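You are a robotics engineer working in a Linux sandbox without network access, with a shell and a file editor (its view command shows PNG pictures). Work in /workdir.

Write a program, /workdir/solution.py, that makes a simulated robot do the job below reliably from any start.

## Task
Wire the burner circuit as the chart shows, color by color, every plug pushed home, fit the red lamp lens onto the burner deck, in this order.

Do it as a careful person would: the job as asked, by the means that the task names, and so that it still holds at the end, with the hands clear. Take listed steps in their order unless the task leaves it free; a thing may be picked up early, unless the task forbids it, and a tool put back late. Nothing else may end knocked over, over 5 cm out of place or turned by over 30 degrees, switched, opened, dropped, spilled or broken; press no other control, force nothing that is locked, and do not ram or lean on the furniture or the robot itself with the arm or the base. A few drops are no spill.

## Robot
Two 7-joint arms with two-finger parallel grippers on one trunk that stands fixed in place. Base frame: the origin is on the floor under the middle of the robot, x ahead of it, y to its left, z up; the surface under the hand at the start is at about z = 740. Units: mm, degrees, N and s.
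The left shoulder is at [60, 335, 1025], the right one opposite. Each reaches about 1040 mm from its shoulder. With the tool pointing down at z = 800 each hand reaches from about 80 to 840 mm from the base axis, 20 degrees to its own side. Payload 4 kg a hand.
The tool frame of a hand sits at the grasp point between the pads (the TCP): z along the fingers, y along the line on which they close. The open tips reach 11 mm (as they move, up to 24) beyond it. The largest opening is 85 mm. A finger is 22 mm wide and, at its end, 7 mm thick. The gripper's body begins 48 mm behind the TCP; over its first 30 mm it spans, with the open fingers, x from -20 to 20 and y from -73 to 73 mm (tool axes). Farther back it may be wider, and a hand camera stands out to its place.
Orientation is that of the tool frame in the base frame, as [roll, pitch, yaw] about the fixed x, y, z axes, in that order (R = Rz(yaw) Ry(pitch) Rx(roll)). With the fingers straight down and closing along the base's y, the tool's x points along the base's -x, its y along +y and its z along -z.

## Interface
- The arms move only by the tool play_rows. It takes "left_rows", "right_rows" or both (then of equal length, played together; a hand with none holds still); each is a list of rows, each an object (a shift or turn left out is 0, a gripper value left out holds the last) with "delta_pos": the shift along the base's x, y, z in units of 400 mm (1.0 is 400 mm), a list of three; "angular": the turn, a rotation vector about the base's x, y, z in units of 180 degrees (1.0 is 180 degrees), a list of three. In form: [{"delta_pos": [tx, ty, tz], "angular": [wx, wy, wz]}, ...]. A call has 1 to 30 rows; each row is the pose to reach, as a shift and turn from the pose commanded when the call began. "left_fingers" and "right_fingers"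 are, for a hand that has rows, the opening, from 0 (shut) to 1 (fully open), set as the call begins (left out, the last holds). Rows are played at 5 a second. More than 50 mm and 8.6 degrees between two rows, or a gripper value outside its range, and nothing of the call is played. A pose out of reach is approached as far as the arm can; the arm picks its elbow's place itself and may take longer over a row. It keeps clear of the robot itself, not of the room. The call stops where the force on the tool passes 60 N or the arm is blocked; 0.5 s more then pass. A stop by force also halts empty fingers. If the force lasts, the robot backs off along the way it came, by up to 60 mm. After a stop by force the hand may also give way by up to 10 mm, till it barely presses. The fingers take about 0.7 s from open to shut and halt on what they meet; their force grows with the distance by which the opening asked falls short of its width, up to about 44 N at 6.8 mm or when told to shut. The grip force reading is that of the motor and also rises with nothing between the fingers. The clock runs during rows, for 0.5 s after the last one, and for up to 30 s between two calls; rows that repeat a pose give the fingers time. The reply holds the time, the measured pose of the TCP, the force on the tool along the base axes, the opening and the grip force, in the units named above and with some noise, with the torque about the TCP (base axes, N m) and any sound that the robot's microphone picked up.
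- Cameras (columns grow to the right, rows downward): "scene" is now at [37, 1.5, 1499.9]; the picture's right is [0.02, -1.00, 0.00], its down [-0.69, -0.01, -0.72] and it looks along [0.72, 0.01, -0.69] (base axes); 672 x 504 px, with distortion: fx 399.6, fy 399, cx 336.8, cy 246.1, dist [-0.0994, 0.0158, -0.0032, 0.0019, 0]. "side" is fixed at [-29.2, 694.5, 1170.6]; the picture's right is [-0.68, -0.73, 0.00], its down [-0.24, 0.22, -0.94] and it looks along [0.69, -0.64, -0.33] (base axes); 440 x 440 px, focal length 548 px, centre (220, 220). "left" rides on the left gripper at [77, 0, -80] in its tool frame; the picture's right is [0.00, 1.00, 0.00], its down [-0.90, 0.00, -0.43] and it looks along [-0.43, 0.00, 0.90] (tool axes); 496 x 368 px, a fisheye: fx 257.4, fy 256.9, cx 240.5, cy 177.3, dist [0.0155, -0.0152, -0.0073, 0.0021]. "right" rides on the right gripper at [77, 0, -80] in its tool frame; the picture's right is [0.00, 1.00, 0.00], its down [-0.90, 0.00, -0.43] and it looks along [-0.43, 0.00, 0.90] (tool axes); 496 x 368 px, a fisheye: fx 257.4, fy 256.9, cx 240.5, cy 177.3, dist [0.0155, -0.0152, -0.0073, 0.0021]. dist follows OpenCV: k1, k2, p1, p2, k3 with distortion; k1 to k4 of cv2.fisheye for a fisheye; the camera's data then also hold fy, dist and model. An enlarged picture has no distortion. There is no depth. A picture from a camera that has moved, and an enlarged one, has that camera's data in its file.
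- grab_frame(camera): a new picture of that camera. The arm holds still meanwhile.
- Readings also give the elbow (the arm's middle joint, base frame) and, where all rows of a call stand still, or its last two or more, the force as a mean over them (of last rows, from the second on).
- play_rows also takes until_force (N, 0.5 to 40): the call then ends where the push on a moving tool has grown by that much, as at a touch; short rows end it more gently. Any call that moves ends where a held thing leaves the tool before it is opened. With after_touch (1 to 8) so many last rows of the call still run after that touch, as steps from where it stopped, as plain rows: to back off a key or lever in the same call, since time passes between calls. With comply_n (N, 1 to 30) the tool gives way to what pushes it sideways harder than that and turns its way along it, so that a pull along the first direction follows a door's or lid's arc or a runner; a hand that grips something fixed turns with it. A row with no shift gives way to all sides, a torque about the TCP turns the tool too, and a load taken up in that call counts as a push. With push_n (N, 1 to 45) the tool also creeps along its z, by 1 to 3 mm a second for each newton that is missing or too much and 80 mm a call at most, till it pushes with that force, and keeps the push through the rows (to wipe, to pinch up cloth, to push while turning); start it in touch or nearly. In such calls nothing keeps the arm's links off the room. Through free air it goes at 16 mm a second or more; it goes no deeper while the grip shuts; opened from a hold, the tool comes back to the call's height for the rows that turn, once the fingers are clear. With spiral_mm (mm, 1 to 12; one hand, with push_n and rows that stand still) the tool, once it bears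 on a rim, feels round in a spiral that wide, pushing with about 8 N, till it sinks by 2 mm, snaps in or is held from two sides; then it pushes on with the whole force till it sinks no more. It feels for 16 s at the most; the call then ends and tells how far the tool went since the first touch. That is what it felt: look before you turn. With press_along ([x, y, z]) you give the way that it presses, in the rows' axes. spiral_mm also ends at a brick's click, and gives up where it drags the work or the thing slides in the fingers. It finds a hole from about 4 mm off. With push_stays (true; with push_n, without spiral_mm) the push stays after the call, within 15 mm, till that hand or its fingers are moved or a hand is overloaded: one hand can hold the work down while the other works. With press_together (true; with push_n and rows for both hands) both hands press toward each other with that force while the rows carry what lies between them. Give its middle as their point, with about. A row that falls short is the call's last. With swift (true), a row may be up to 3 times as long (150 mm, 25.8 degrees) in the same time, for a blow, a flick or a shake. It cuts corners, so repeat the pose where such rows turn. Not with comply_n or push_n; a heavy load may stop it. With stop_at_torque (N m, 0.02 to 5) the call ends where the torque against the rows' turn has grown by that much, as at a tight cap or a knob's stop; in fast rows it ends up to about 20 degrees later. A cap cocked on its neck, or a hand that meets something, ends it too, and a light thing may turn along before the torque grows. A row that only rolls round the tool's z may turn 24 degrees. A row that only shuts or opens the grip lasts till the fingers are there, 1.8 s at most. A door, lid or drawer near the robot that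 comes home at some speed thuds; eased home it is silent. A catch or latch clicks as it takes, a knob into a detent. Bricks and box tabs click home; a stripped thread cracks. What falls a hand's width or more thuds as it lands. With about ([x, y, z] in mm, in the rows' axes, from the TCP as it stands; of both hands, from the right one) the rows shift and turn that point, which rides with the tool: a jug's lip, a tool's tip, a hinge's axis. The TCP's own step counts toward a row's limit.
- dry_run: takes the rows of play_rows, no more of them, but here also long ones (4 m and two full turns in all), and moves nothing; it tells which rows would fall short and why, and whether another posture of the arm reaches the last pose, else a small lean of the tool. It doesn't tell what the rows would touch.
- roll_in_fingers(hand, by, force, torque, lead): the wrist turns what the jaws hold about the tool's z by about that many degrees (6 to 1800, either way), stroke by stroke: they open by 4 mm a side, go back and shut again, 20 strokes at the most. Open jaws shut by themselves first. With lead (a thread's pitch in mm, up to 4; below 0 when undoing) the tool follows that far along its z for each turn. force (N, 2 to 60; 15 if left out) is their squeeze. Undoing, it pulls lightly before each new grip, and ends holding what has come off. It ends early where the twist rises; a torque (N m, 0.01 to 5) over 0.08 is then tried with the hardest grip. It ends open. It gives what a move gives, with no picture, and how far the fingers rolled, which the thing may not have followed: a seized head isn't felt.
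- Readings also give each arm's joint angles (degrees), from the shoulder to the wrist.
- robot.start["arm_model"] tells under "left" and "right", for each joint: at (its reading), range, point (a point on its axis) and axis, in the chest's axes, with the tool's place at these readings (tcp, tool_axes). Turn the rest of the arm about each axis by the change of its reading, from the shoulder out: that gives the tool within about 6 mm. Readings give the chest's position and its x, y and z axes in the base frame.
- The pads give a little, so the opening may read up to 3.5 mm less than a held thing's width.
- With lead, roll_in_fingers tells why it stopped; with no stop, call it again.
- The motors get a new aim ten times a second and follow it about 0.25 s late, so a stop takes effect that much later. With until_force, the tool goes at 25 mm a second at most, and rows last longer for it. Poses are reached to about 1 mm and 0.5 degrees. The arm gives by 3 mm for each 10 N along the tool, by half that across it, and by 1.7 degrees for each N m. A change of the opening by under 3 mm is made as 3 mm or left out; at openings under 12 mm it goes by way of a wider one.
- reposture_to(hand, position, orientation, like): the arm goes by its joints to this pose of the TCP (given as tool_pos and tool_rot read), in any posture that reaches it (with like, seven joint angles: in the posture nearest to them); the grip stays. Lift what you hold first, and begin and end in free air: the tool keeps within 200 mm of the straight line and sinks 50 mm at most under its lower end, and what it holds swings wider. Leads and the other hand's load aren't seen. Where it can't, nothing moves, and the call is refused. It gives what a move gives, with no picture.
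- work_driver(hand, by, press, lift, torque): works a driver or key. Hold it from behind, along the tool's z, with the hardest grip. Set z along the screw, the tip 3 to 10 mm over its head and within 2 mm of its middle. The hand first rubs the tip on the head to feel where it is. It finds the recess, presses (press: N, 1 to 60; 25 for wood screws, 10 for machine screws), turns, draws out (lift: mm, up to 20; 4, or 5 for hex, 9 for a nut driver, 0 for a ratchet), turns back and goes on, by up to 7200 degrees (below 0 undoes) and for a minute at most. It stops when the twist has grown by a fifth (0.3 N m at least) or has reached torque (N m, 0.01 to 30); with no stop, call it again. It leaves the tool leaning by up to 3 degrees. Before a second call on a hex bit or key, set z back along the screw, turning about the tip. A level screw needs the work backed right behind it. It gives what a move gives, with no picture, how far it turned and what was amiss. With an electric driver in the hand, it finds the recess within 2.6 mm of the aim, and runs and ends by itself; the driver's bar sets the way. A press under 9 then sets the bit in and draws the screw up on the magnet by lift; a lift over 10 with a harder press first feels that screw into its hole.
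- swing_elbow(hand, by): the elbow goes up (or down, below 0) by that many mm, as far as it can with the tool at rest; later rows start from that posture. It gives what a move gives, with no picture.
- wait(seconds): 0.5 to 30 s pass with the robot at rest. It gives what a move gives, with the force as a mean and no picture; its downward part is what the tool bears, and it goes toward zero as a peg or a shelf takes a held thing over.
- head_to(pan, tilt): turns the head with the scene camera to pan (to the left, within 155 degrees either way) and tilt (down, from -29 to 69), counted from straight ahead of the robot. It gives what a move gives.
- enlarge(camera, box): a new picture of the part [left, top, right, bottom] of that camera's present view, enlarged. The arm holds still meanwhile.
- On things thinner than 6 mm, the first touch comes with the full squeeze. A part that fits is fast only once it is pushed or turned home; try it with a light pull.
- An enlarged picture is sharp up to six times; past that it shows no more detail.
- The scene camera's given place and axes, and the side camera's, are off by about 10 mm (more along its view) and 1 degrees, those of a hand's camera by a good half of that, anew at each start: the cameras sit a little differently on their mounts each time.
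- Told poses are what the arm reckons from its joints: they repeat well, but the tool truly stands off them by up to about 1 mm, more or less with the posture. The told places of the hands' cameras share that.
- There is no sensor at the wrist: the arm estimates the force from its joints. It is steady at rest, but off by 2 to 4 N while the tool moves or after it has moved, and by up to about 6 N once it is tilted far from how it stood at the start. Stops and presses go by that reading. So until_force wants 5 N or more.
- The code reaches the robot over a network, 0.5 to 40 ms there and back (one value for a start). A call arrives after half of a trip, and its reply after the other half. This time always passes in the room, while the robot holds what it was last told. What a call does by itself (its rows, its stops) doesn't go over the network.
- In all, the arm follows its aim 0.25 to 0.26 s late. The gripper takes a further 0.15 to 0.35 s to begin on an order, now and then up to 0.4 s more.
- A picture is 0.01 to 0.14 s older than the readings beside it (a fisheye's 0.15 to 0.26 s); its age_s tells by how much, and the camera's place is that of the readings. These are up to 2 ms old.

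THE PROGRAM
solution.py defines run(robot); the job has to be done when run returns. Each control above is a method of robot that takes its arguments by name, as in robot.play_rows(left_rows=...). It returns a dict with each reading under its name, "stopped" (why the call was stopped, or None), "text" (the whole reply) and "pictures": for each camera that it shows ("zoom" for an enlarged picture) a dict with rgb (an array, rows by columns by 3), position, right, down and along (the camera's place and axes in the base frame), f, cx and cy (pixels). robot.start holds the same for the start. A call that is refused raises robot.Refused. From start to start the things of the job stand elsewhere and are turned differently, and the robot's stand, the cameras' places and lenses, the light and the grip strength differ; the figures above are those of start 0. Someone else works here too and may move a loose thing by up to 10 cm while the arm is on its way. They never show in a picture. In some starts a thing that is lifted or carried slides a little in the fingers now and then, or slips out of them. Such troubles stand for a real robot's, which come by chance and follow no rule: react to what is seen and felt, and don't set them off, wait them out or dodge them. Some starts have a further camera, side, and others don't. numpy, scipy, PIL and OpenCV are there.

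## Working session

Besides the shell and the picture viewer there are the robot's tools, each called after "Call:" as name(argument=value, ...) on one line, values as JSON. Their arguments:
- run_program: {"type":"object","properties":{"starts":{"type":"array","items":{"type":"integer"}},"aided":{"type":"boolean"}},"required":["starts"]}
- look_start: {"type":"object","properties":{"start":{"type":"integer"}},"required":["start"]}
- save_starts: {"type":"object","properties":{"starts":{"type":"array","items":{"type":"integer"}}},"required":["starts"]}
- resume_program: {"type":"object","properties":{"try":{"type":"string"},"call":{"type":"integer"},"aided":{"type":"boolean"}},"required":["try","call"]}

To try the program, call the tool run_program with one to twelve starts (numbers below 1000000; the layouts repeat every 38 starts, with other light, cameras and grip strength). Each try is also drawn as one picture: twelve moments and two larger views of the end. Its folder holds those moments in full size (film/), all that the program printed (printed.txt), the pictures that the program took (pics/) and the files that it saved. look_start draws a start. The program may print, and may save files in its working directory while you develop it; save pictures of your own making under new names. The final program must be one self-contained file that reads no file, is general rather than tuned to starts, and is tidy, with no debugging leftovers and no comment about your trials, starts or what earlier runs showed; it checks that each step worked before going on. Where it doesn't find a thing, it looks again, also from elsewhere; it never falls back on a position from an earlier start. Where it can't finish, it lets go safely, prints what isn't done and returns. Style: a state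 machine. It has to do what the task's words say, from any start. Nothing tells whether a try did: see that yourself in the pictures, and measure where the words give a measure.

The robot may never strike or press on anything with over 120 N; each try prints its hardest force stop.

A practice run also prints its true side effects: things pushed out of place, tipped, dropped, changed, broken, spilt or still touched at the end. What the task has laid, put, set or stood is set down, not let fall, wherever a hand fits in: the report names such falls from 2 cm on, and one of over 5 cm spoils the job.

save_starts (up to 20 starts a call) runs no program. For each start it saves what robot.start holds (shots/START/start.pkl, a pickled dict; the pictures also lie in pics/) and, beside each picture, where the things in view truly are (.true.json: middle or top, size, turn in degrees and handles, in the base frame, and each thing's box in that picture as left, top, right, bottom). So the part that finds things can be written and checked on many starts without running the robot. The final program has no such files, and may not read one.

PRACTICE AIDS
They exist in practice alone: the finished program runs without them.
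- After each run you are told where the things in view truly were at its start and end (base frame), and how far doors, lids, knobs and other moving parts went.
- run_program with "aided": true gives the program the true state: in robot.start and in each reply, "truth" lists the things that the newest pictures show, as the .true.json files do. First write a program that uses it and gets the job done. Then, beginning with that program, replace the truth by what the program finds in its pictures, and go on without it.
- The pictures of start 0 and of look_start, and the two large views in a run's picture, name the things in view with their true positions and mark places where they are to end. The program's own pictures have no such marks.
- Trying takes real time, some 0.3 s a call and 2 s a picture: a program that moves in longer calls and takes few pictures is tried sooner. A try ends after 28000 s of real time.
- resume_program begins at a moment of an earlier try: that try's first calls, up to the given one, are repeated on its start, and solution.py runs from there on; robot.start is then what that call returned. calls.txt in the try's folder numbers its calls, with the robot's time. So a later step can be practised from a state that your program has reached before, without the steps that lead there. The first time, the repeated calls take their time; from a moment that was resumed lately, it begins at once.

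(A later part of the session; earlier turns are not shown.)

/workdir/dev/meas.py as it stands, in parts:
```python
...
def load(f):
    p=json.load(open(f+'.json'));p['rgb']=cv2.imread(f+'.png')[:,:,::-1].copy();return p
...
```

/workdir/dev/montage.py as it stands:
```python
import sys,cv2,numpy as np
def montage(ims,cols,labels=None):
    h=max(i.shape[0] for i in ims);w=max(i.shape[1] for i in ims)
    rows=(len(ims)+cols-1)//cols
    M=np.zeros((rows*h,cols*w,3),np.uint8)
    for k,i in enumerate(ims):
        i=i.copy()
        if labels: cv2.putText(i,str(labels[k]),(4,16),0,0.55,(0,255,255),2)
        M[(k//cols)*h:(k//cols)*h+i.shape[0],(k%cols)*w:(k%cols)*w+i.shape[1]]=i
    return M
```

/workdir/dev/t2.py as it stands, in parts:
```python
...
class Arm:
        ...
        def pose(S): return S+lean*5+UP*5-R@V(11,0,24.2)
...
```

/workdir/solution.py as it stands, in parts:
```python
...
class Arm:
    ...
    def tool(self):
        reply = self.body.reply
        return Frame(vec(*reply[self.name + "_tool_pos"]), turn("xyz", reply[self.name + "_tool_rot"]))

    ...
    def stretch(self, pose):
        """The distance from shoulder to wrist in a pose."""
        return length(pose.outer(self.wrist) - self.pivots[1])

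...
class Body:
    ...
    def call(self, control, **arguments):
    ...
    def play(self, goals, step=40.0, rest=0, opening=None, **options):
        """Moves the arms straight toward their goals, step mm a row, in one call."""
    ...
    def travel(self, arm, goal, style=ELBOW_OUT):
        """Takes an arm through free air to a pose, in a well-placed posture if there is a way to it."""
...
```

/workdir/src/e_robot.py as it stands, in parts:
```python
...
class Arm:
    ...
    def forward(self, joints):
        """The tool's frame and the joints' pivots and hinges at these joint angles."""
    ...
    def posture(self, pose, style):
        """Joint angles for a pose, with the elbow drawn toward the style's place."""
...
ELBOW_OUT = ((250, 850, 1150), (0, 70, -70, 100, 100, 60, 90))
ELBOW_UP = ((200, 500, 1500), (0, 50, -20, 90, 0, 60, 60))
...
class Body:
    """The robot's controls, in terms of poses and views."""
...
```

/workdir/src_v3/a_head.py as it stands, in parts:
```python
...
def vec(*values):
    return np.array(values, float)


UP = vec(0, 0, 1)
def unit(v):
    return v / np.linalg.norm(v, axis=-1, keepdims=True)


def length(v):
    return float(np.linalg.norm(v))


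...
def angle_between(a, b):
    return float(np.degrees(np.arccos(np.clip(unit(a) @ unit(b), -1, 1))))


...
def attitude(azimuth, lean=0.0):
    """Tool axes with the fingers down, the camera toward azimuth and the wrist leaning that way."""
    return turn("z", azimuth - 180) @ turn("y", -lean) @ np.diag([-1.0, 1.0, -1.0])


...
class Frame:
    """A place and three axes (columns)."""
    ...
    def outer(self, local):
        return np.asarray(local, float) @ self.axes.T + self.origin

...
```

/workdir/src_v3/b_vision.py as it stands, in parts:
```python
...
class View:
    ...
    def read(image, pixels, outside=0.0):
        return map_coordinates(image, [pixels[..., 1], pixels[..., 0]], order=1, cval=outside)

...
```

```bash
cd /workdir && sed -n '194,216p' runs/025_start31/log.txt | cut -c1-330; tail -32 runs/025_start31/log.txt | cut -c1-250; echo; sed -n '424,462p' runs/025_start18/log.txt | grep -v "hanging_plug" | cut -c1-330
```

```text
== insert_plug red after #198
  #199 276s play L[410.7 114.7 928.3] F[-1.  0.  1.] w10.8 R[418.9 -12.8 923.2] F[-2. -1. -3.] w10.8  {'left hand out of reach, approached as fa': 'row 8 (row 8: joint 4, 7 at its end (1 is at the shoulder); short by 2'} 
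!! TROUBLE insert_plug the left arm fell short of its goal
== recover red after #199
== measure_plugs red after #199
  #200 276s play L[410.3 114.3 938.5] F[-1.  2.  2.] w10.8 R[418.2 -12.8 939.3] F[-2.  0. -4.] w10.8   
  #201 279s play L[410.9 188.5 939.6] F[-0. -0.  1.] w10.8 R[411.6  77.8 939.6] F[-2. -0. -1.] w10.8   
   > fit_part 0.3s [202, 203] [421.4 179.7 918.8] tilt 0.0 az 307 s0.97 err[ 0.4 -0.3 -0.2] truetilt 0
   > fit_part 0.3s [204, 205] [419.9  85.  918.1] tilt 0.5 az 194 s0.85 err[-0.1  0.  -0.9] truetilt 0
== insert_plug red after #205
  #206 282s play L[435.7 201.7 924.6] F[-1.  2.  1.] w10.8 R[439.2  37.9 920.4] F[-1. -1. -3.] w10.8   
  #207 283s play L[440.7 201.6 912.8] F[-0.  1.  2.] w10.8 R[439.6  38.4 915.2] F[-2.  0. -2.] w10.8  {'left hand out of reach, approached as fa': 'row 1 (row 1: joint 4, 7 at its end (1 is at the shoulder); short by 1'} 
!! TROUBLE insert_plug the left arm fell short of its goal
== recover red after #207
== measure_plugs red after #207
  #208 284s play L[441.  202.1 949.5] F[-2.  2.  1.] w10.8 R[439.2  39.1 950.1] F[-2.  0. -2.] w10.8   
  #209 285s play L[410.6 190.5 949.3] F[0. 0. 1.] w10.8 R[411.1  77.7 949.9] F[-3. -2. -1.] w10.8   
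   > fit_part 0.3s [210, 211] [420.8 181.8 928.5] tilt 0.5 az 123 s0.97 err[-0.2 -0.2 -0.5] truetilt 1
   > fit_part 0.4s [212, 213] [419.3  85.  928.7] tilt 0.4 az 84 s0.97 err[-0.7  0.  -1.3] truetilt 1
== insert_plug red after #213
  #214 289s play L[436.5 203.2 925.1] F[-0.  0.  2.] w10.8 R[439.8  38.8 921.4] F[-2. -0. -1.] w10.8   
  #215 290s play L[445.4 202.9 903.3] F[-0. -0.  2.] w10.8 R[439.9  39.1 909.7] F[-1.  1. -1.] w10.5  {'left hand out of reach, approached as fa': 'row 2 (row 2: joint 4, 7 at its end (1 is at the shoulder); short by 2'} 
!! TROUBLE insert_plug the left arm fell short of its goal
   > fit_part 0.4s [298, 299] [420.3 182.1 918.6] tilt 0.0 az 155 s1.00 err[ 0.3  0.1 -0.4] truetilt 1
   > fit_part 0.4s [300, 301] [420.7  84.7 917.9] tilt 1.3 az 43 s0.90 err[-0.3 -0.3 -1.1] truetilt 1
== insert_plug red after #301
  #302 362s play L[437.5 202.  925.5] F[-1.  0.  1.] w10.8 R[440.2  38.1 920.6] F[-2. -2. -3.] w10.5   
  #303 363s play L[446.2 202.4 903.4] F[-0.  0.  1.] w10.8 R[439.7  38.1 909. ] F[-1. -0. -2.] w10.5  {'left hand out of reach, approached as fa': 'row 2 (row 2: joint 4, 7 at its end (1 is at the shoulder); short by 2'} 
!! TROUBLE insert_plug the left arm fell short of its goal
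== recover red after #303
== measure_plugs red after #303
  #304 364s play L[445.8 202.5 949.4] F[-1.  2.  2.] w10.8 R[439.6  37.8 949.9] F[-2. -2. -2.] w10.5   
  #305 366s play L[410.1 188.4 948.8] F[0. 1. 1.] w10.8 R[412.9  77.5 949.6] F[-2.  0. -1.] w10.5   
   > fit_part 0.3s [306, 307] [420.2 180.1 928.1] tilt 0.5 az 134 s1.00 err[0.2 0.1 0.1] truetilt 1
   > fit_part 0.4s [308, 309] [420.7  84.3 928.3] tilt 0.2 az 40 s0.88 err[-0.3 -0.7 -0.7] truetilt 1
== insert_plug red after #309
  #310 369s play L[436.4 202.7 924.6] F[-0.  2.  0.] w10.8 R[439.4  38.2 920.8] F[-2. -2. -1.] w10.5   
  #311 370s play L[445.3 202.7 902.8] F[-3.  1.  2.] w10.8 R[440.   38.5 909.7] F[-1. -3. -1.] w10.5  {'left hand out of reach, approached as fa': 'row 2 (row 2: joint 4, 7 at its end (1 is at the shoulder); short by 2'} 
!! TROUBLE insert_plug the left arm fell short of its goal
== give_up red after #311
  #312 373s play L[368.8 -25.5 900. ] F[-0.  0.  1.] w10.8 R[ 369.6 -165.   899.6] F[-1. -1. -0.] w10.5   
  #313 375s play R[ 369.7 -164.8  899.8] F[-1. -1. -0.] w44.8  {'heard': 'thud'} 
  #314 376s play R[ 323.4 -205.2  938.1] F[-0. -1. -2.] w44.8  {'right hand out of reach, approached as f': 'row 6 (row 6: joint 4 at its end (1 is at the shoulder); short by 15.0'} 
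  #315 377s play R[ 324.  -205.1  960.3] F[-2.  0. -3.] w44.8   
  #316 382s repo R[ 380.4 -440.2 1019.5] F[-1. -0. -1.] w44.8 q[ -73   85 -146  117   63  106  164]   
  #320 384s play L[327.2 -75.1 899.9] F[-2.  1.  2.] w10.8   
  #321 385s play L[327.4 -75.3 818.4] F[1. 1. 2.] w10.8   
  #322 389s play L[327.4 -75.5 784.2] F[-0.  2.  4.] w10.8 {'until_force': 6} {'stopped in row 14 (left hand)': 'the force on the tool changed by as much as was asked; the commanded p'} STOP stopped in row 14 (left hand): the force on the tool change
  #323 390s play L[327.4 -75.5 784.2] F[0. 2. 3.] w34.5   
  #324 392s play L[327.4 -75.3 824.5] F[-2.  0.  1.] w34.5   
== finish red after #324
  #325 394s play L[327.4 -75.3 824.5] F[-2.  0.  1.] w30.5   
  #326 395s play L[326.4 -75.2 960. ] F[-1.  0.  1.] w30.5   
  #327 404s repo L[ 379.8  440.1 1019.7] F[-1.  1. -1.] w30.5 q[ -74   85 -146  117   62  106  164]  {'heard': 'thud, thud'} 
  #328 405s play R[ 380.4 -440.1 1019.7] F[-1. -0. -1.] w30.0   

   > fit_part 0.1s [429] [ 561.3 -178.2  743.9] tilt 89.5 az 83 s0.90 err[ 0.3 -0.2 -1.1] truetilt 90
  #430 570s play R[ 561.2 -181.1  776.4] F[-1.  0. -0.] w20.4   
  #431 572s play R[ 560.9 -181.3  764. ] F[-1. -1.  0.] w20.4 {'until_force': 8}  
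  #432 573s play R[ 561.  -181.3  764.2] F[-1. -1. -0.] w10.8   
== lift_wire blue after #432
  #433 575s play R[ 560.8 -181.9  814.1] F[-2.  3. -2.] w10.8   
  #434 578s play R[ 560.7 -181.2 1079.9] F[-0.  0. -0.] w10.8   
  #435 580s play R[ 428.1 -181.3 1099.8] F[ 0. -1. -2.] w10.8   
  #436 REFUSED reposture_to was refused: it found no way there; nothing moved
  #437 585s play R[ 377.6 -138.3 1098.9] F[ 2. -1. -2.] w10.8   
== catch_plug blue after #437
  #438 589s play L[368.  -45.2 986.2] F[ 3. -1. -0.] w85.3   
   > fit_part 0.3s [439, 440] [431.6 -81.5 839.2] tilt 5.6 az 169 s0.90 err[-0.4 -1.5 -0.8] truetilt 5
  #441 590s wait R[ 377.5 -138.1 1099.1] F[ 2. -1. -2.] w10.8   
   > fit_part 0.3s [442, 443] [431.7 -81.4 839.2] tilt 5.2 az 168 s0.86 err[-0.3 -1.4 -0.8] truetilt 5
  #444 593s play L[408.6 -60.6 870.8] F[ 2.  1. -2.] w45.2   
   > fit_part 0.3s [445, 446] [431.6 -81.5 839.4] tilt 5.2 az 166 s0.86 err[-0.4 -1.5 -0.6] truetilt 5
  #447 594s wait R[ 377.5 -138.1 1099.1] F[ 2. -1. -2.] w10.8   
   > fit_part 0.3s [448, 449] [431.5 -81.5 839.2] tilt 5.2 az 165 s0.86 err[-0.5 -1.5 -0.8] truetilt 5
  #450 596s play L[425.9 -75.6 861.5] F[ 0. -1. -2.] w32.3   
  #451 598s play L[426.  -75.6 861.5] F[ 0. -1. -2.] w10.8   
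== change_over blue after #451
  #452 599s play L[425.8 -14.8 951.9] F[ 1. -2. -0.] w10.8 R[ 376.9 -178.3  999. ] F[ 1. -1. -1.] w10.8   
  #453 602s play L[427.4 228.  996. ] F[3. 0. 0.] w10.8 R[ 420.5   63.5 1001.2] F[-0.  0.  0.] w10.8  {'right hand out of reach, approached as f': 'row 11 (row 11: joint 1 at its end (1 is at the shoulder); short by 23'} 
!! TROUBLE change_over the left arm fell short of its goal
== recover blue after #453
== change_over blue after #453
  #454 603s play L[428.2 238.6 997.8] F[ 3. -1. -0.] w10.8 R[ 420.4   63.1 1001.3] F[-0. -0.  0.] w10.8  {'right hand out of reach, approached as f': 'row 1 (row 1: joint 1 at its end (1 is at the shoulder); short by 24.0'} 
!! TROUBLE change_over the right arm fell short of its goal
== recover blue after #454
== change_over blue after #454
  #455 604s play L[428.8 244.5 999.2] F[ 2. -1.  0.] w10.8 R[ 420.4   63.2 1001.3] F[-0.  0.  0.] w10.8  {'right hand out of reach, approached as f': 'row 1 (row 1: joint 1 at its end (1 is at the shoulder); short by 24.0'} 
!! TROUBLE change_over the right arm fell short of its goal
== recover blue after #455
== change_over blue after #455
```

```bash
cd /workdir && cat > dev/k3.py <<'EOF'
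exec(open('/workdir/dev/lib.py').read())
st=pickle.load(open('/workdir/shots/9/start.pkl','rb'))
class R: start=st
b=Body(R)
for a in b.arms:
    t,p,h=a.forward(np.zeros(7)); print(a.name,'\n',p.round(1),'\n',h.round(2),'\n',t.origin,'\n',t.axes.round(2))
EOF
python dev/k3.py; grep -h " repo " runs/025_start18/log.txt runs/025_start31/log.txt | cut -c1-120 | head -60
```

```text
left 
 [[  60.1  330.   896.6]
 [  60.1  335.4 1025. ]
 [  60.1  341.8 1235.4]
 [  60.1  335.4 1445.7]
 [  60.   329.  1654.2]
 [  60.1  328.8 1760.2]
 [  60.1  328.7 1927.6]] 
 [[ 0.  0. -1.]
 [-0.  1.  0.]
 [ 0. -0.  1.]
 [ 0.  1. -0.]
 [-0.  0.  1.]
 [-0.  1. -0.]
 [-0. -0.  1.]] 
 [  60.03  328.63 2069.69] 
 [[-1.  0. -0.]
 [-0. -1. -0.]
 [-0. -0.  1.]]
right 
 [[  60.1 -330.   896.6]
 [  60.1 -335.4 1025. ]
 [  60.1 -341.7 1235.4]
 [  60.1 -335.3 1445.8]
 [  60.1 -329.  1654.2]
 [  60.1 -328.7 1760.1]
 [  60.1 -328.6 1927.5]] 
 [[ 0.  0.  1.]
 [-0.  1.  0.]
 [-0. -0. -1.]
 [-0.  1. -0.]
 [-0. -0. -1.]
 [-0.  1. -0.]
 [ 0. -0. -1.]] 
 [  60.08 -328.62 2069.6 ] 
 [[-1.  0. -0.]
 [-0. -1.  0.]
 [-0.  0.  1.]]
  #1 11s repo L[ 379.6  440.3 1019.8] F[ 2. -1.  1.] w85.3 q[ -73   85 -147  117   63  107  163]   
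  #2 16s repo R[ 379.9 -440.  1019.7] F[-0.  0.  0.] w85.3 q[ -73   85 -146  117   63  106  163]   
  #7 20s repo L[573.7 151.1 938.9] F[0. 1. 2.] w85.3 q[-28  64 -95  96  74  75 149]   
  #19 34s repo L[ 380.   440.3 1020.1] F[ 1.  1. -1.] w0.0 q[ -73   85 -147  117   62  107  164]   
  #20 38s repo R[573.6  79.6 940.3] F[-0.  0. -1.] w85.3 q[  7  62 -80  73  73  74 141]   
  #32 53s repo R[ 380.1 -439.9 1020.3] F[-0.  2.  1.] w0.0 q[ -73   85 -147  117   63  107  163]   
  #42 70s repo L[649.4 350.4 902.5] F[ 0. -1.  0.] w0.0 q[-14  48 -26  65  20  72  79]   
  #54 93s repo L[ 377.8  222.6 1099.5] F[ 2.  0. -0.] w10.8 q[ -52   57 -139  116   58   89  134]   
  #126 179s repo L[ 379.6  440.  1020. ] F[ 0. -1. -0.] w20.4 q[ -73   86 -147  117   62  107  163]   
  #127 182s repo R[ 380.2 -439.4 1020.2] F[-0.  0.  0.] w19.6 q[ -73   85 -147  117   63  107  163]   
  #137 193s repo L[584.4 285.7 902.3] F[ 2.  1. -1.] w20.4 q[-14  41 -34  81  24  65  67]   
  #149 214s repo L[ 377.8  222.6 1099.2] F[ 0. -1. -1.] w10.8 q[ -52   57 -140  116   58   89  134]   
  #221 301s repo L[ 380.1  439.4 1019.9] F[2. 0. 0.] w20.4 q[ -73   86 -147  117   63  106  164]   
  #222 304s repo R[ 379.9 -440.  1020.4] F[-1.  0. -1.] w20.0 q[ -73   85 -146  117   62  106  163]   
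  #232 314s repo L[460.7 311.3 902.2] F[-0. -2. -1.] w20.4 q[-30  30 -47 106  27  55  61]   
  #244 335s repo L[ 377.7  222.2 1098.8] F[ 0. -0. -1.] w10.8 q[ -52   57 -140  116   58   89  134]   
  #318 428s repo L[ 379.8  440.7 1020.4] F[-0. -0.  0.] w20.4 q[ -73   85 -147  117   62  107  164]   
  #319 431s repo R[ 379.6 -440.3 1019.7] F[-1. -1.  0.] w20.0 q[ -73   85 -147  117   62  107  164]   
  #329 442s repo R[ 648.  -208.2  903.4] F[-1.  1. -0.] w20.0 q[ -2  50 -30  62  23  74  65]   
  #341 465s repo R[ 377.5 -138.1 1098.7] F[ 1. -1. -0.] w10.8 q[ -41   48 -130  114   59   82  127]   
  #413 550s repo L[ 379.8  440.6 1020.2] F[1. 1. 1.] w20.4 q[ -74   86 -147  117   62  106  164]   
  #414 553s repo R[ 379.6 -440.2 1019.9] F[ 0. -0.  0.] w20.4 q[ -73   86 -147  117   62  106  164]   
  #424 564s repo R[ 561.7 -186.7  903.5] F[-0.  1. -1.] w20.4 q[ -4  41 -36  82  25  65  55]   
  #472 629s repo R[ 380.5 -439.6 1020. ] F[-0.  1.  1.] w45.2 q[ -73   85 -146  117   62  106  164]   
  #483 647s repo L[ 379.8  440.  1019.7] F[ 0.  0. -1.] w30.0 q[ -73   85 -146  117   62  106  164]   
  #1 17s repo L[ 379.7  439.9 1019.7] F[0. 1. 1.] w85.2 q[ -73   85 -146  117   62  106  164]   
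  #2 23s repo R[ 379.7 -440.2 1020. ] F[-2.  1. -3.] w85.2 q[ -73   86 -147  117   62  107  164]   
  #7 27s repo L[463.2 142.7 939.7] F[-1.  1.  2.] w85.2 q[ -30   60 -102  114   73   74  132]   
  #19 41s repo L[ 380.   440.5 1020.1] F[ 1. -0.  1.] w0.0 q[ -73   85 -146  117   63  106  163]   
  #20 45s repo R[462.7  72.7 939.9] F[-2. -1. -2.] w85.2 q[  6  57 -85  92  75  73 122]   
  #32 59s repo R[ 380.1 -440.1 1020. ] F[-0. -1. -0.] w0.0 q[ -73   86 -147  117   63  107  163]   
  #42 76s repo L[546.2 353.1 902.7] F[-1. -1.  1.] w0.0 q[-25  37 -36  90  24  61  73]   
  #133 194s repo L[ 380.4  440.2 1020.2] F[-0. -1.  1.] w20.5 q[ -73   85 -147  116   62  107  164]   
  #134 198s repo R[ 379.9 -440.4 1020.1] F[-2. -0. -2.] w20.0 q[ -73   85 -146  117   63  106  163]   
  #144 209s repo L[437.7 316.5 902.9] F[-1. -1.  1.] w20.5 q[-35  29 -51 110  28  54  60]   
  #316 382s repo R[ 380.4 -440.2 1019.5] F[-1. -0. -1.] w44.8 q[ -73   85 -146  117   63  106  164]   
  #327 404s repo L[ 379.8  440.1 1019.7] F[-1.  1. -1.] w30.5 q[ -74   85 -146  117   62  106  164]  {'heard': 'thud, th
```

```bash
cd /workdir && cat > dev/k4.py <<'EOF'
exec(open('/workdir/dev/lib.py').read())
for s in range(0,38,4):
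    st=pickle.load(open('/workdir/shots/%d/start.pkl'%s,'rb')); print(s,st['chest position'],st['chest axes'],st['left_joint angles'],st['right_joint angles'])
class R: start=st
b=Body(R)
def ik(arm,pose,swivel):
    S=arm.pivots[1]; L1=length(arm.pivots[3]-S); L2=length(arm.pivots[5]-arm.pivots[3])
    W=pose.outer(arm.wrist); d=length(W-S); line=(W-S)/d
    out=unit(np.cross(UP,line)); up=np.cross(line,out); out=out*arm.side
    c=np.clip((L1**2+d*d-L2**2)/(2*L1*d),-1,1); ps=np.radians(swivel)
    u=c*line+np.sqrt(1-c*c)*(np.cos(ps)*up+np.sin(ps)*out); f=unit(W-S-u*L1); t=pose.axes[:,2]
    links=[UP,u,f,t]; hinges=[vec(0,1,0)]+[unit(np.cross(a,b)) for a,b in zip(links,links[1:])]+[-pose.axes[:,1]]
    q=[]
    for i,l in enumerate(links):
        q.append(np.degrees(np.arctan2(np.cross(hinges[i],hinges[i+1])@l,hinges[i]@hinges[i+1]))*arm.side*(-1 if i==0 else 1))
        if i<3:q.append(angle_between(l,links[i+1]))
    return np.array(q)
def swivel(arm,pose,E):
    S=arm.pivots[1];W=pose.outer(arm.wrist); line=unit(W-S); out=unit(np.cross(UP,line)); up=np.cross(line,out)
    return np.degrees(np.arctan2((E-S)@out*arm.side,(E-S)@up))
for a in b.arms:
    sw=swivel(a,a.tool,vec(*st[a.name+'_elbow'])); print(sw,ik(a,a.tool,sw),st[a.name+'_joint angles'])
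    for P in (Frame(vec(380,440*a.side,1020),attitude(a.azimuth,30)),Frame(vec(378,138*a.side,1099),attitude(a.azimuth,30)),Frame(vec(600,300*a.side,900),attitude(180+90*a.side))):
      for style in (ELBOW_OUT,ELBOW_UP):
        q=a.posture(P,style); sw=swivel(a,P,a.forward(q)[1][3]); print(a.name,round(sw),q.round(),ik(a,P,sw).round())
EOF
python dev/k4.py
```

```text
0 [0.0, 0.1, 1024.7] [[1.0, 0.0, 0.0], [0.0, 1.0, 0.0], [0.0, 0.0, 1.0]] [1.0, 15.6, -31.9, 80.4, 8.1, 86.3, 147.5] [-13.6, 31.7, -50.6, 82.2, 24.6, 77.6, 142.0]
4 [0.1, 0.1, 1025.0] [[1.0, 0.0004, 0.0], [-0.0004, 1.0, 0.0], [0.0, 0.0, 1.0]] [-35.3, 6.0, 10.5, 99.4, -1.2, 74.7, -133.9] [-24.9, 32.8, -62.7, 86.6, 29.5, 78.4, 140.0]
8 [0.0, -0.1, 1024.9] [[1.0, 0.0, 0.0], [0.0, 1.0, 0.0], [0.0, 0.0, 1.0]] [21.1, 29.1, 47.0, 84.1, -21.5, 76.1, -152.6] [9.4, 35.1, -30.2, 71.0, 17.2, 78.2, 141.4]
12 [0.0, 0.1, 1024.9] [[1.0, 0.0004, 0.0], [-0.0004, 1.0, 0.0], [0.0, 0.0, 1.0]] [-33.9, 24.7, -64.6, 79.7, 22.2, 89.0, 151.0] [10.5, 35.2, -28.8, 71.2, 16.5, 77.5, 141.6]
16 [-0.1, 0.0, 1024.8] [[1.0, 0.0004, 0.0], [-0.0004, 1.0, 0.0], [0.0, 0.0, 1.0]] [-25.3, 17.7, -44.5, 81.0, 12.3, 86.2, 161.1] [1.8, 20.8, -37.4, 83.0, 12.6, 80.4, 140.6]
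20 [-0.1, -0.1, 1024.7] [[1.0, 0.0004, 0.0], [-0.0004, 1.0, 0.0], [0.0, 0.0, 1.0]] [-6.9, 18.4, -24.1, 84.4, 7.5, 78.7, 162.4] [-2.0, 31.8, -39.1, 76.9, 19.8, 78.1, 143.2]
24 [0.1, 0.0, 1024.8] [[1.0, 0.0004, 0.0], [-0.0004, 1.0, 0.0], [0.0, 0.0, 1.0]] [-18.0, 25.4, -47.9, 81.6, 18.8, 81.1, 150.0] [-13.3, 19.1, -51.4, 85.7, 14.9, 82.4, 141.6]
28 [-0.2, -0.0, 1024.8] [[1.0, 0.0004, 0.0], [-0.0004, 1.0, 0.0], [0.0, 0.0, 1.0]] [-9.7, 23.2, -31.8, 89.2, 12.7, 71.2, 155.8] [4.6, 19.1, -33.2, 78.4, 10.4, 85.5, 142.9]
32 [-0.1, 0.1, 1024.7] [[1.0, 0.0004, 0.0], [-0.0004, 1.0, 0.0], [0.0, 0.0, 1.0]] [11.9, 17.9, -22.5, 78.5, 6.8, 84.9, 146.0] [-37.6, 37.8, -80.9, 89.4, 37.5, 84.8, 135.2]
36 [0.0, -0.2, 1024.8] [[1.0, 0.0, 0.0], [0.0, 1.0, 0.0], [0.0, 0.0, 1.0]] [-10.5, 31.9, -48.0, 80.7, 23.8, 77.8, 141.9] [-26.8, 33.7, -65.1, 87.6, 30.9, 78.4, 139.1]
27.728311957755118 [-11.07  31.2  -49.74  81.36  24.02  78.23 140.73] [-10.5, 31.9, -48.0, 80.7, 23.8, 77.8, 141.9]
left 137 [ -72.   86. -147.  117.   63.  108.  163.] [ -74.   85. -150.  118.   59.  108.  161.]
left 2 [-73.   4. -28. 117. -32.  61. 281.] [-83.   3. -40. 118. -33.  61. -80.]
left 78 [ -41.   48. -130.  114.   60.   82.  127.] [ -43.   48. -134.  114.   57.   83.  126.]
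left 44 [109. -30.  50. 116.  37.  59. 150.] [ -68.   29. -129.  114.   37.   59.  149.]
left 83 [-30.  71. -93.  77.  72.  97.  41.] [-31.  70. -94.  79.  71.  98.  40.]
left 23 [-14.  43. -32.  78.  23.  66.  70.] [-14.  42. -33.  79.  24.  66.  68.]
36.83711884364338 [-27.64  32.9  -66.96  88.4   30.67  79.02 138.01] [-26.8, 33.7, -65.1, 87.6, 30.9, 78.4, 139.1]
right 137 [ -72.   86. -147.  117.   63.  108.  163.] [ -74.   85. -150.  118.   60.  108.  161.]
right 2 [-73.   4. -28. 117. -32.  61. 281.] [-79.   3. -36. 118. -33.  61. -80.]
right 78 [ -41.   48. -130.  114.   60.   82.  127.] [ -43.   48. -133.  114.   58.   83.  126.]
right 44 [109. -30.  50. 116.  37.  59. 150.] [ -68.   29. -129.  114.   38.   59.  149.]
right 83 [-30.  71. -93.  77.  72.  97.  41.] [-31.  70. -94.  78.  71.  98.  40.]
right 23 [-14.  43. -32.  78.  23.  66.  70.] [-14.  42. -33.  78.  24.  66.  68.]
```

```bash
cd /workdir && cat > dev/k5.py <<'EOF'
def ik(arm,pose,swivel):
    S=arm.pivots[1]; L1=length(arm.pivots[3]-S); L2=length(arm.pivots[5]-arm.pivots[3])
    W=pose.outer(arm.wrist); d=length(W-S); line=(W-S)/d
    out=unit(np.cross(UP,line)); up=np.cross(line,out); out=out*arm.side
    c=np.clip((L1**2+d*d-L2**2)/(2*L1*d),-1,1); ps=np.radians(swivel)
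    u=c*line+np.sqrt(1-c*c)*(np.cos(ps)*up+np.sin(ps)*out); f=unit(W-S-u*L1); t=pose.axes[:,2]
    links=[UP,u,f,t]; hinges=[vec(0,1,0)]+[unit(np.cross(a,b)) for a,b in zip(links,links[1:])]+[-pose.axes[:,1]]
    q=[]
    for i,l in enumerate(links):
        q.append(np.degrees(np.arctan2(np.cross(hinges[i],hinges[i+1])@l,hinges[i]@hinges[i+1]))*arm.side*(-1 if i==0 else 1))
        if i<3:q.append(angle_between(l,links[i+1]))
    return np.array(q)
def swivel(arm):
    E=vec(*arm.body.reply[arm.name+'_elbow'])
    S=arm.pivots[1];W=arm.tool.outer(arm.wrist); line=unit(W-S); out=unit(np.cross(UP,line)); up=np.cross(line,out)
    return np.degrees(np.arctan2((E-S)@out*arm.side,(E-S)@up))
def run(robot):
    body=Body(robot); L=body.left
    def show(tag):
        r=body.reply; print('%-8s t%.0f'%(tag,r['clock']),L.tool.origin.round(),'sw %.0f st %.0f'%(swivel(L),L.stretch(L.tool)),np.round(r['left_joint angles']).astype(int),'ez %.0f'%r['left_elbow'][2],[str(v)[:130] for k,v in r.items() if 'reach' in k or 'elbow' in k and k[-6:]!='_elbow'])
    def repo(P,sw):
        try: body.call('reposture_to',hand='left',position=P.origin.tolist(),orientation=Rotation.from_matrix(P.axes).as_euler('xyz',degrees=True).tolist(),like=ik(L,P,sw).tolist()); L.aim=P; show('repo%d'%sw)
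        except Trouble as e: print('refused',sw,ik(L,P,sw).round(),e)
    body.travel(body.right,Frame(vec(380,-440,1020),attitude(220,30)))
    A=Frame(vec(378,222,1099),attitude(140,30))
    for sw in (60,85,110):
        repo(A,sw)
        for tag,P in (('rest',A),('level',Frame(vec(370,-25,1000),attitude(140,30))),('catch',Frame(vec(363,-77,878),attitude(140,40))),('meas',Frame(vec(360,-39,930),attitude(140,43))),('over',Frame(vec(440,200,925),attitude(160,35))),('down',Frame(vec(470,200,836),attitude(160,35))),('aside',Frame(vec(368,325,970),attitude(140,35))),('back',A)):
            body.play({L:P},step=25,rest=3); show(tag)
    for by in (100,100,-100,-300):
        r=body.call('swing_elbow',hand='left',by=by); show('sw%d'%by)
    print(r['text'][:900])
    for az in (0,45,90,135,180,225,270,315):
        G=Frame(vec(561,181,900),attitude(az)); repo(G,45)
        body.play({L:Frame(vec(561,181,1080),G.axes)},step=18); body.play({L:Frame(vec(428,181,1100),G.axes)},step=30); show('lift%d'%az)
        repo(A,80)
EOF
(cat src/*.py; echo "np.set_printoptions(suppress=True, precision=1, linewidth=200)"; cat dev/k5.py) > solution.py
```

```text
(no output)
```

Call:
run_program(starts=[7], aided=true)

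```text
start 7: the program ran to its end; ended at 251 s after 64 calls; force stops 0; side effects: none; picture: runs/026_start7/film.png
truly, at the start (base frame, mm): black wire middle [703.0, 424.0, 743.0]; black bullet plug middle [727.0, 336.0, 745.0], turned -152.0 degrees; black bullet plug middle [766.0, 357.0, 745.0], turned 33.0 degrees; red wire middle [610.0, 475.0, 744.0]; red bullet plug middle [642.0, 397.0, 746.0], turned -176.0 degrees; red bullet plug middle [671.0, 404.0, 745.0], turned -151.0 degrees; orange wire middle [553.0, 460.0, 744.0]; orange bullet plug middle [540.0, 365.0, 745.0], turned 5.0 degrees; orange bullet plug middle [583.0, 378.0, 745.0], turned -175.0 degrees; yellow wire middle [701.0, -284.0, 743.0]; yellow bullet plug middle [675.0, -196.0, 745.0], turned 6.0 degrees; yellow bullet plug middle [719.0, -194.0, 745.0], turned 6.0 degrees; blue wire middle [498.0, -196.0, 743.0]; blue bullet plug middle [525.0, -109.0, 745.0], turned 133.0 degrees; blue bullet plug middle [562.0, -131.0, 745.0], turned -20.0 degrees; burner deck middle [648.0, 95.0, 764.0], turned -90.0 degrees
truly, at the end (base frame, mm): black wire middle [703.0, 424.0, 743.0]; black bullet plug middle [727.0, 336.0, 745.0], turned -152.0 degrees; black bullet plug middle [766.0, 357.0, 745.0], turned 33.0 degrees; red wire middle [610.0, 475.0, 744.0]; red bullet plug middle [642.0, 397.0, 746.0], turned -176.0 degrees; red bullet plug middle [671.0, 404.0, 745.0], turned -151.0 degrees; orange wire middle [553.0, 460.0, 744.0]; orange bullet plug middle [540.0, 365.0, 745.0], turned 5.0 degrees; orange bullet plug middle [583.0, 378.0, 745.0], turned -175.0 degrees; yellow wire middle [701.0, -284.0, 743.0]; yellow bullet plug middle [675.0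, -196.0, 745.0], turned 6.0 degrees; yellow bullet plug middle [719.0, -194.0, 745.0], turned 6.0 degrees; blue wire middle [498.0, -196.0, 743.0]; blue bullet plug middle [525.0, -109.0, 745.0], turned 133.0 degrees; blue bullet plug middle [562.0, -131.0, 745.0], turned -20.0 degrees; burner deck middle [648.0, 95.0, 764.0], turned -90.0 degrees
_ft_force: [0.8, 0.5, 0.4]
right_moment: [-0.14, 0.0, -0.07]
right_grip_width: 85.2
right_finger_force: 0.1
right_joint angles: [-73.3, 85.2, -146.3, 116.6, 62.5, 106.4, 163.5]
right_elbow: [164.2, -735.8, 1062.8]
chest position: [0.1, -0.1, 1024.8]
chest axes: [[1.0, 0.0, 0.0], [0.0, 1.0, 0.0], [0.0, 0.0, 1.0]]
head pan, tilt: [8.9, 52.6]
repo45   t104 [561. 181. 900.] sw 43 st 557 [-13  49 -57  82  42  72 -48] ez 1304 []
lift0    t108 [ 427.  182. 1100.] sw 31 st 553 [-24  24 -70  83  22  89 -44] ez 1412 []
repo80   t118 [ 378.  222. 1099.] sw 82 st 397 [ -63   50 -134  116   51   77  144] ez 1300 []
repo45   t131 [561. 180. 900.] sw 41 st 558 [-12  49 -56  82  41  71 -92] ez 1307 []
lift45   t135 [ 428.  181. 1100.] sw 32 st 555 [-24  24 -70  82  22  89 -89] ez 1411 []
repo80   t148 [ 378.  222. 1099.] sw 82 st 398 [ -63   50 -134  116   51   77  144] ez 1300 []
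repo45   t162 [561. 181. 900.] sw 42 st 556 [ -13   48  -56   82   41   71 -137] ez 1307 []
lift90   t167 [ 428.  182. 1100.] sw 31 st 554 [ -24   24  -70   82   22   89 -134] ez 1412 []
repo80   t181 [ 378.  222. 1099.] sw 82 st 397 [ -63   50 -134  116   51   77  144] ez 1299 []
repo45   t185 [561. 182. 901.] sw 45 st 557 [-14  50 -60  82  44  73 175] ez 1297 []
lift135  t189 [ 428.  182. 1100.] sw 60 st 554 [-26  40 -97  82  41 100 162] ez 1350 []
repo80   t192 [ 378.  222. 1100.] sw 81 st 398 [ -63   49 -134  115   51   77  144] ez 1302 []
repo45   t196 [561. 181. 900.] sw 45 st 557 [-14  50 -60  82  44  73 130] ez 1298 []
lift180  t200 [ 428.  181. 1100.] sw 34 st 554 [-25  26 -74  82  25  90 133] ez 1407 []
repo80   t203 [ 378.  222. 1099.] sw 81 st 398 [ -63   49 -134  115   51   77  144] ez 1302 []
repo45   t207 [561. 181. 900.] sw 44 st 557 [-14  50 -59  82  44  73  86] ez 1299 []
lift225  t212 [ 427.  181. 1099.] sw 34 st 553 [-25  25 -73  82  24  90  88] ez 1408 []
repo80   t215 [ 378.  222. 1099.] sw 81 st 398 [ -63   50 -134  116   51   77  144] ez 1301 []
repo45   t221 [561. 181. 901.] sw 44 st 557 [-13  50 -59  82  43  73  41] ez 1300 []
lift270  t225 [ 427.  182. 1100.] sw 33 st 554 [-25  25 -72  82  24  90  44] ez 1409 []
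repo80   t231 [ 378.  222. 1099.] sw 81 st 397 [ -63   50 -134  116   51   77  144] ez 1301 []
repo45   t239 [561. 181. 900.] sw 45 st 558 [-14  50 -60  82  44  73  -4] ez 1297 []
lift315  t243 [ 428.  182. 1100.] sw 36 st 554 [-26  26 -75  82  25  90  -2] ez 1405 []
repo80   t251 [ 378.  222. 1099.] sw 82 st 397 [ -63   50 -134  116   51   77  144] ez 1299 []
```

```bash
cd /workdir && head -48 runs/026_start7/printed.txt | cut -c1-220
```

```text
repo60   t11 [ 378.  222. 1099.] sw 62 st 397 [ -76   40 -130  116   41   65  157] ez 1348 []
rest     t12 [ 378.  222. 1099.] sw 63 st 397 [ -76   40 -130  116   41   65  157] ez 1348 []
level    t16 [ 370.  -26. 1000.] sw 22 st 406 [  0  19 -67 114  49  38 124] ez 1425 []
catch    t18 [363. -77. 878.] sw 25 st 334 [ 30  35 -44 128 115  40  54] ez 1374 []
meas     t20 [360. -39. 930.] sw 19 st 307 [ 23  23 -46 133 112  33  56] ez 1415 []
over     t24 [439. 200. 925.] sw 5 st 274 [ -8   9 -29 139 119   4  63] ez 1441 []
down     t26 [470. 200. 836.] sw 26 st 264 [-17  36 -44 141 140  33  49] ez 1367 []
aside    t28 [368. 325. 970.] sw 22 st 284 [-117   18  -98  136  155  -32   81] ez 1428 []
back     t31 [ 378.  222. 1098.] sw 8 st 396 [-143   16 -152  116  170  -53   36] ez 1429 []
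repo85   t39 [ 378.  222. 1099.] sw 86 st 396 [ -60   52 -136  116   53   80  141] ez 1288 []
rest     t40 [ 378.  222. 1099.] sw 86 st 396 [ -60   52 -136  116   53   80  141] ez 1289 []
level    t44 [ 370.  -25. 1000.] sw 42 st 405 [ -6  33 -87 114  66  54 110] ez 1381 []
catch    t46 [363. -77. 878.] sw 41 st 336 [ 19  45 -63 128 111  54  63] ez 1328 []
meas     t48 [360. -39. 930.] sw 37 st 306 [  9  35 -70 133 108  50  64] ez 1374 []
over     t51 [440. 200. 925.] sw 26 st 274 [-41  23 -74 138  97  24  87] ez 1415 []
down     t53 [470. 200. 836.] sw 43 st 264 [-27  47 -63 140 125  45  67] ez 1317 []
aside    t56 [368. 325. 970.] sw -5 st 285 [-101   -3  -64  136  129  -49  113] ez 1445 []
back     t59 [ 378.  222. 1099.] sw -52 st 396 [-86 -33 -46 116 127 -87  88] ez 1376 []
repo110  t69 [ 378.  222. 1099.] sw 109 st 397 [ -45   62 -144  116   61   98  128] ez 1229 []
rest     t70 [ 378.  222. 1099.] sw 109 st 397 [ -44   61 -144  116   61   98  128] ez 1229 []
level    t73 [ 369.  -24. 1000.] sw 69 st 405 [  -3   52 -104  114   80   78  101] ez 1289 []
catch    t76 [363. -77. 878.] sw 65 st 335 [ 14  62 -82 128 112  76  71] ez 1230 []
meas     t78 [360. -39. 930.] sw 64 st 306 [  6  55 -91 133 107  76  72] ez 1272 []
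over     t81 [440. 200. 924.] sw 73 st 272 [ -39   57 -104  139   95   71   89] ez 1257 []
down     t83 [470. 200. 836.] sw 75 st 262 [-33  70 -88 140 116  74  84] ez 1172 []
aside    t86 [368. 324. 970.] sw 101 st 283 [ -81   70 -127  136   64   66  153] ez 1175 []
back     t88 [ 378.  222. 1099.] sw 76 st 396 [ -67   47 -133  116   48   73  148] ez 1315 []
sw100    t90 [ 378.  222. 1099.] sw 46 st 396 [ -90   32 -129  116   27   56  174] ez 1384 ['row 1']
sw100    t91 [ 378.  222. 1099.] sw 46 st 396 [ -90   32 -129  116   28   56  173] ez 1384 ['row 1']
sw-100   t93 [ 378.  222. 1099.] sw 86 st 396 [ -60   52 -136  116   53   80  141] ez 1288 []
sw-300   t95 [ 378.  222. 1099.] sw 133 st 397 [ -28   69 -154  116   65  117  116] ez 1177 ['row 1']
clock: 95.0
left_tool_pos: [377.7, 222.1, 1098.7]
left_tool_rot: [-179.9, 30.0, 140.0]
left_ft_force: [-0.7, 1.2, -0.6]
left_moment: [-0.08, -0.09, 0.08]
left_grip_width: 85.2
left_finger_force: 0.0
left_joint angles: [-28.3, 69.1, -153.6, 116.1, 64.9, 117.3, 116.4]
left_elbow: [397.2, 531.1, 1176.9]
left hand out of reach, approached as far as the arm can: row 1
right_tool_pos: [380.2, -440.2, 1020.1]
right_tool_rot: [179.8, 30.0, -140.2]
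right_ft_force: [0.8, 0.5, 0.4]
right_moment: [-0.14, 0.0, -0.07]
right_grip_width: 85.2
right_finger_force: 0.1
right_joint angles: [-73.3, 85.2, -146.3, 116.6, 62.5, 106.4, 163.5]
```

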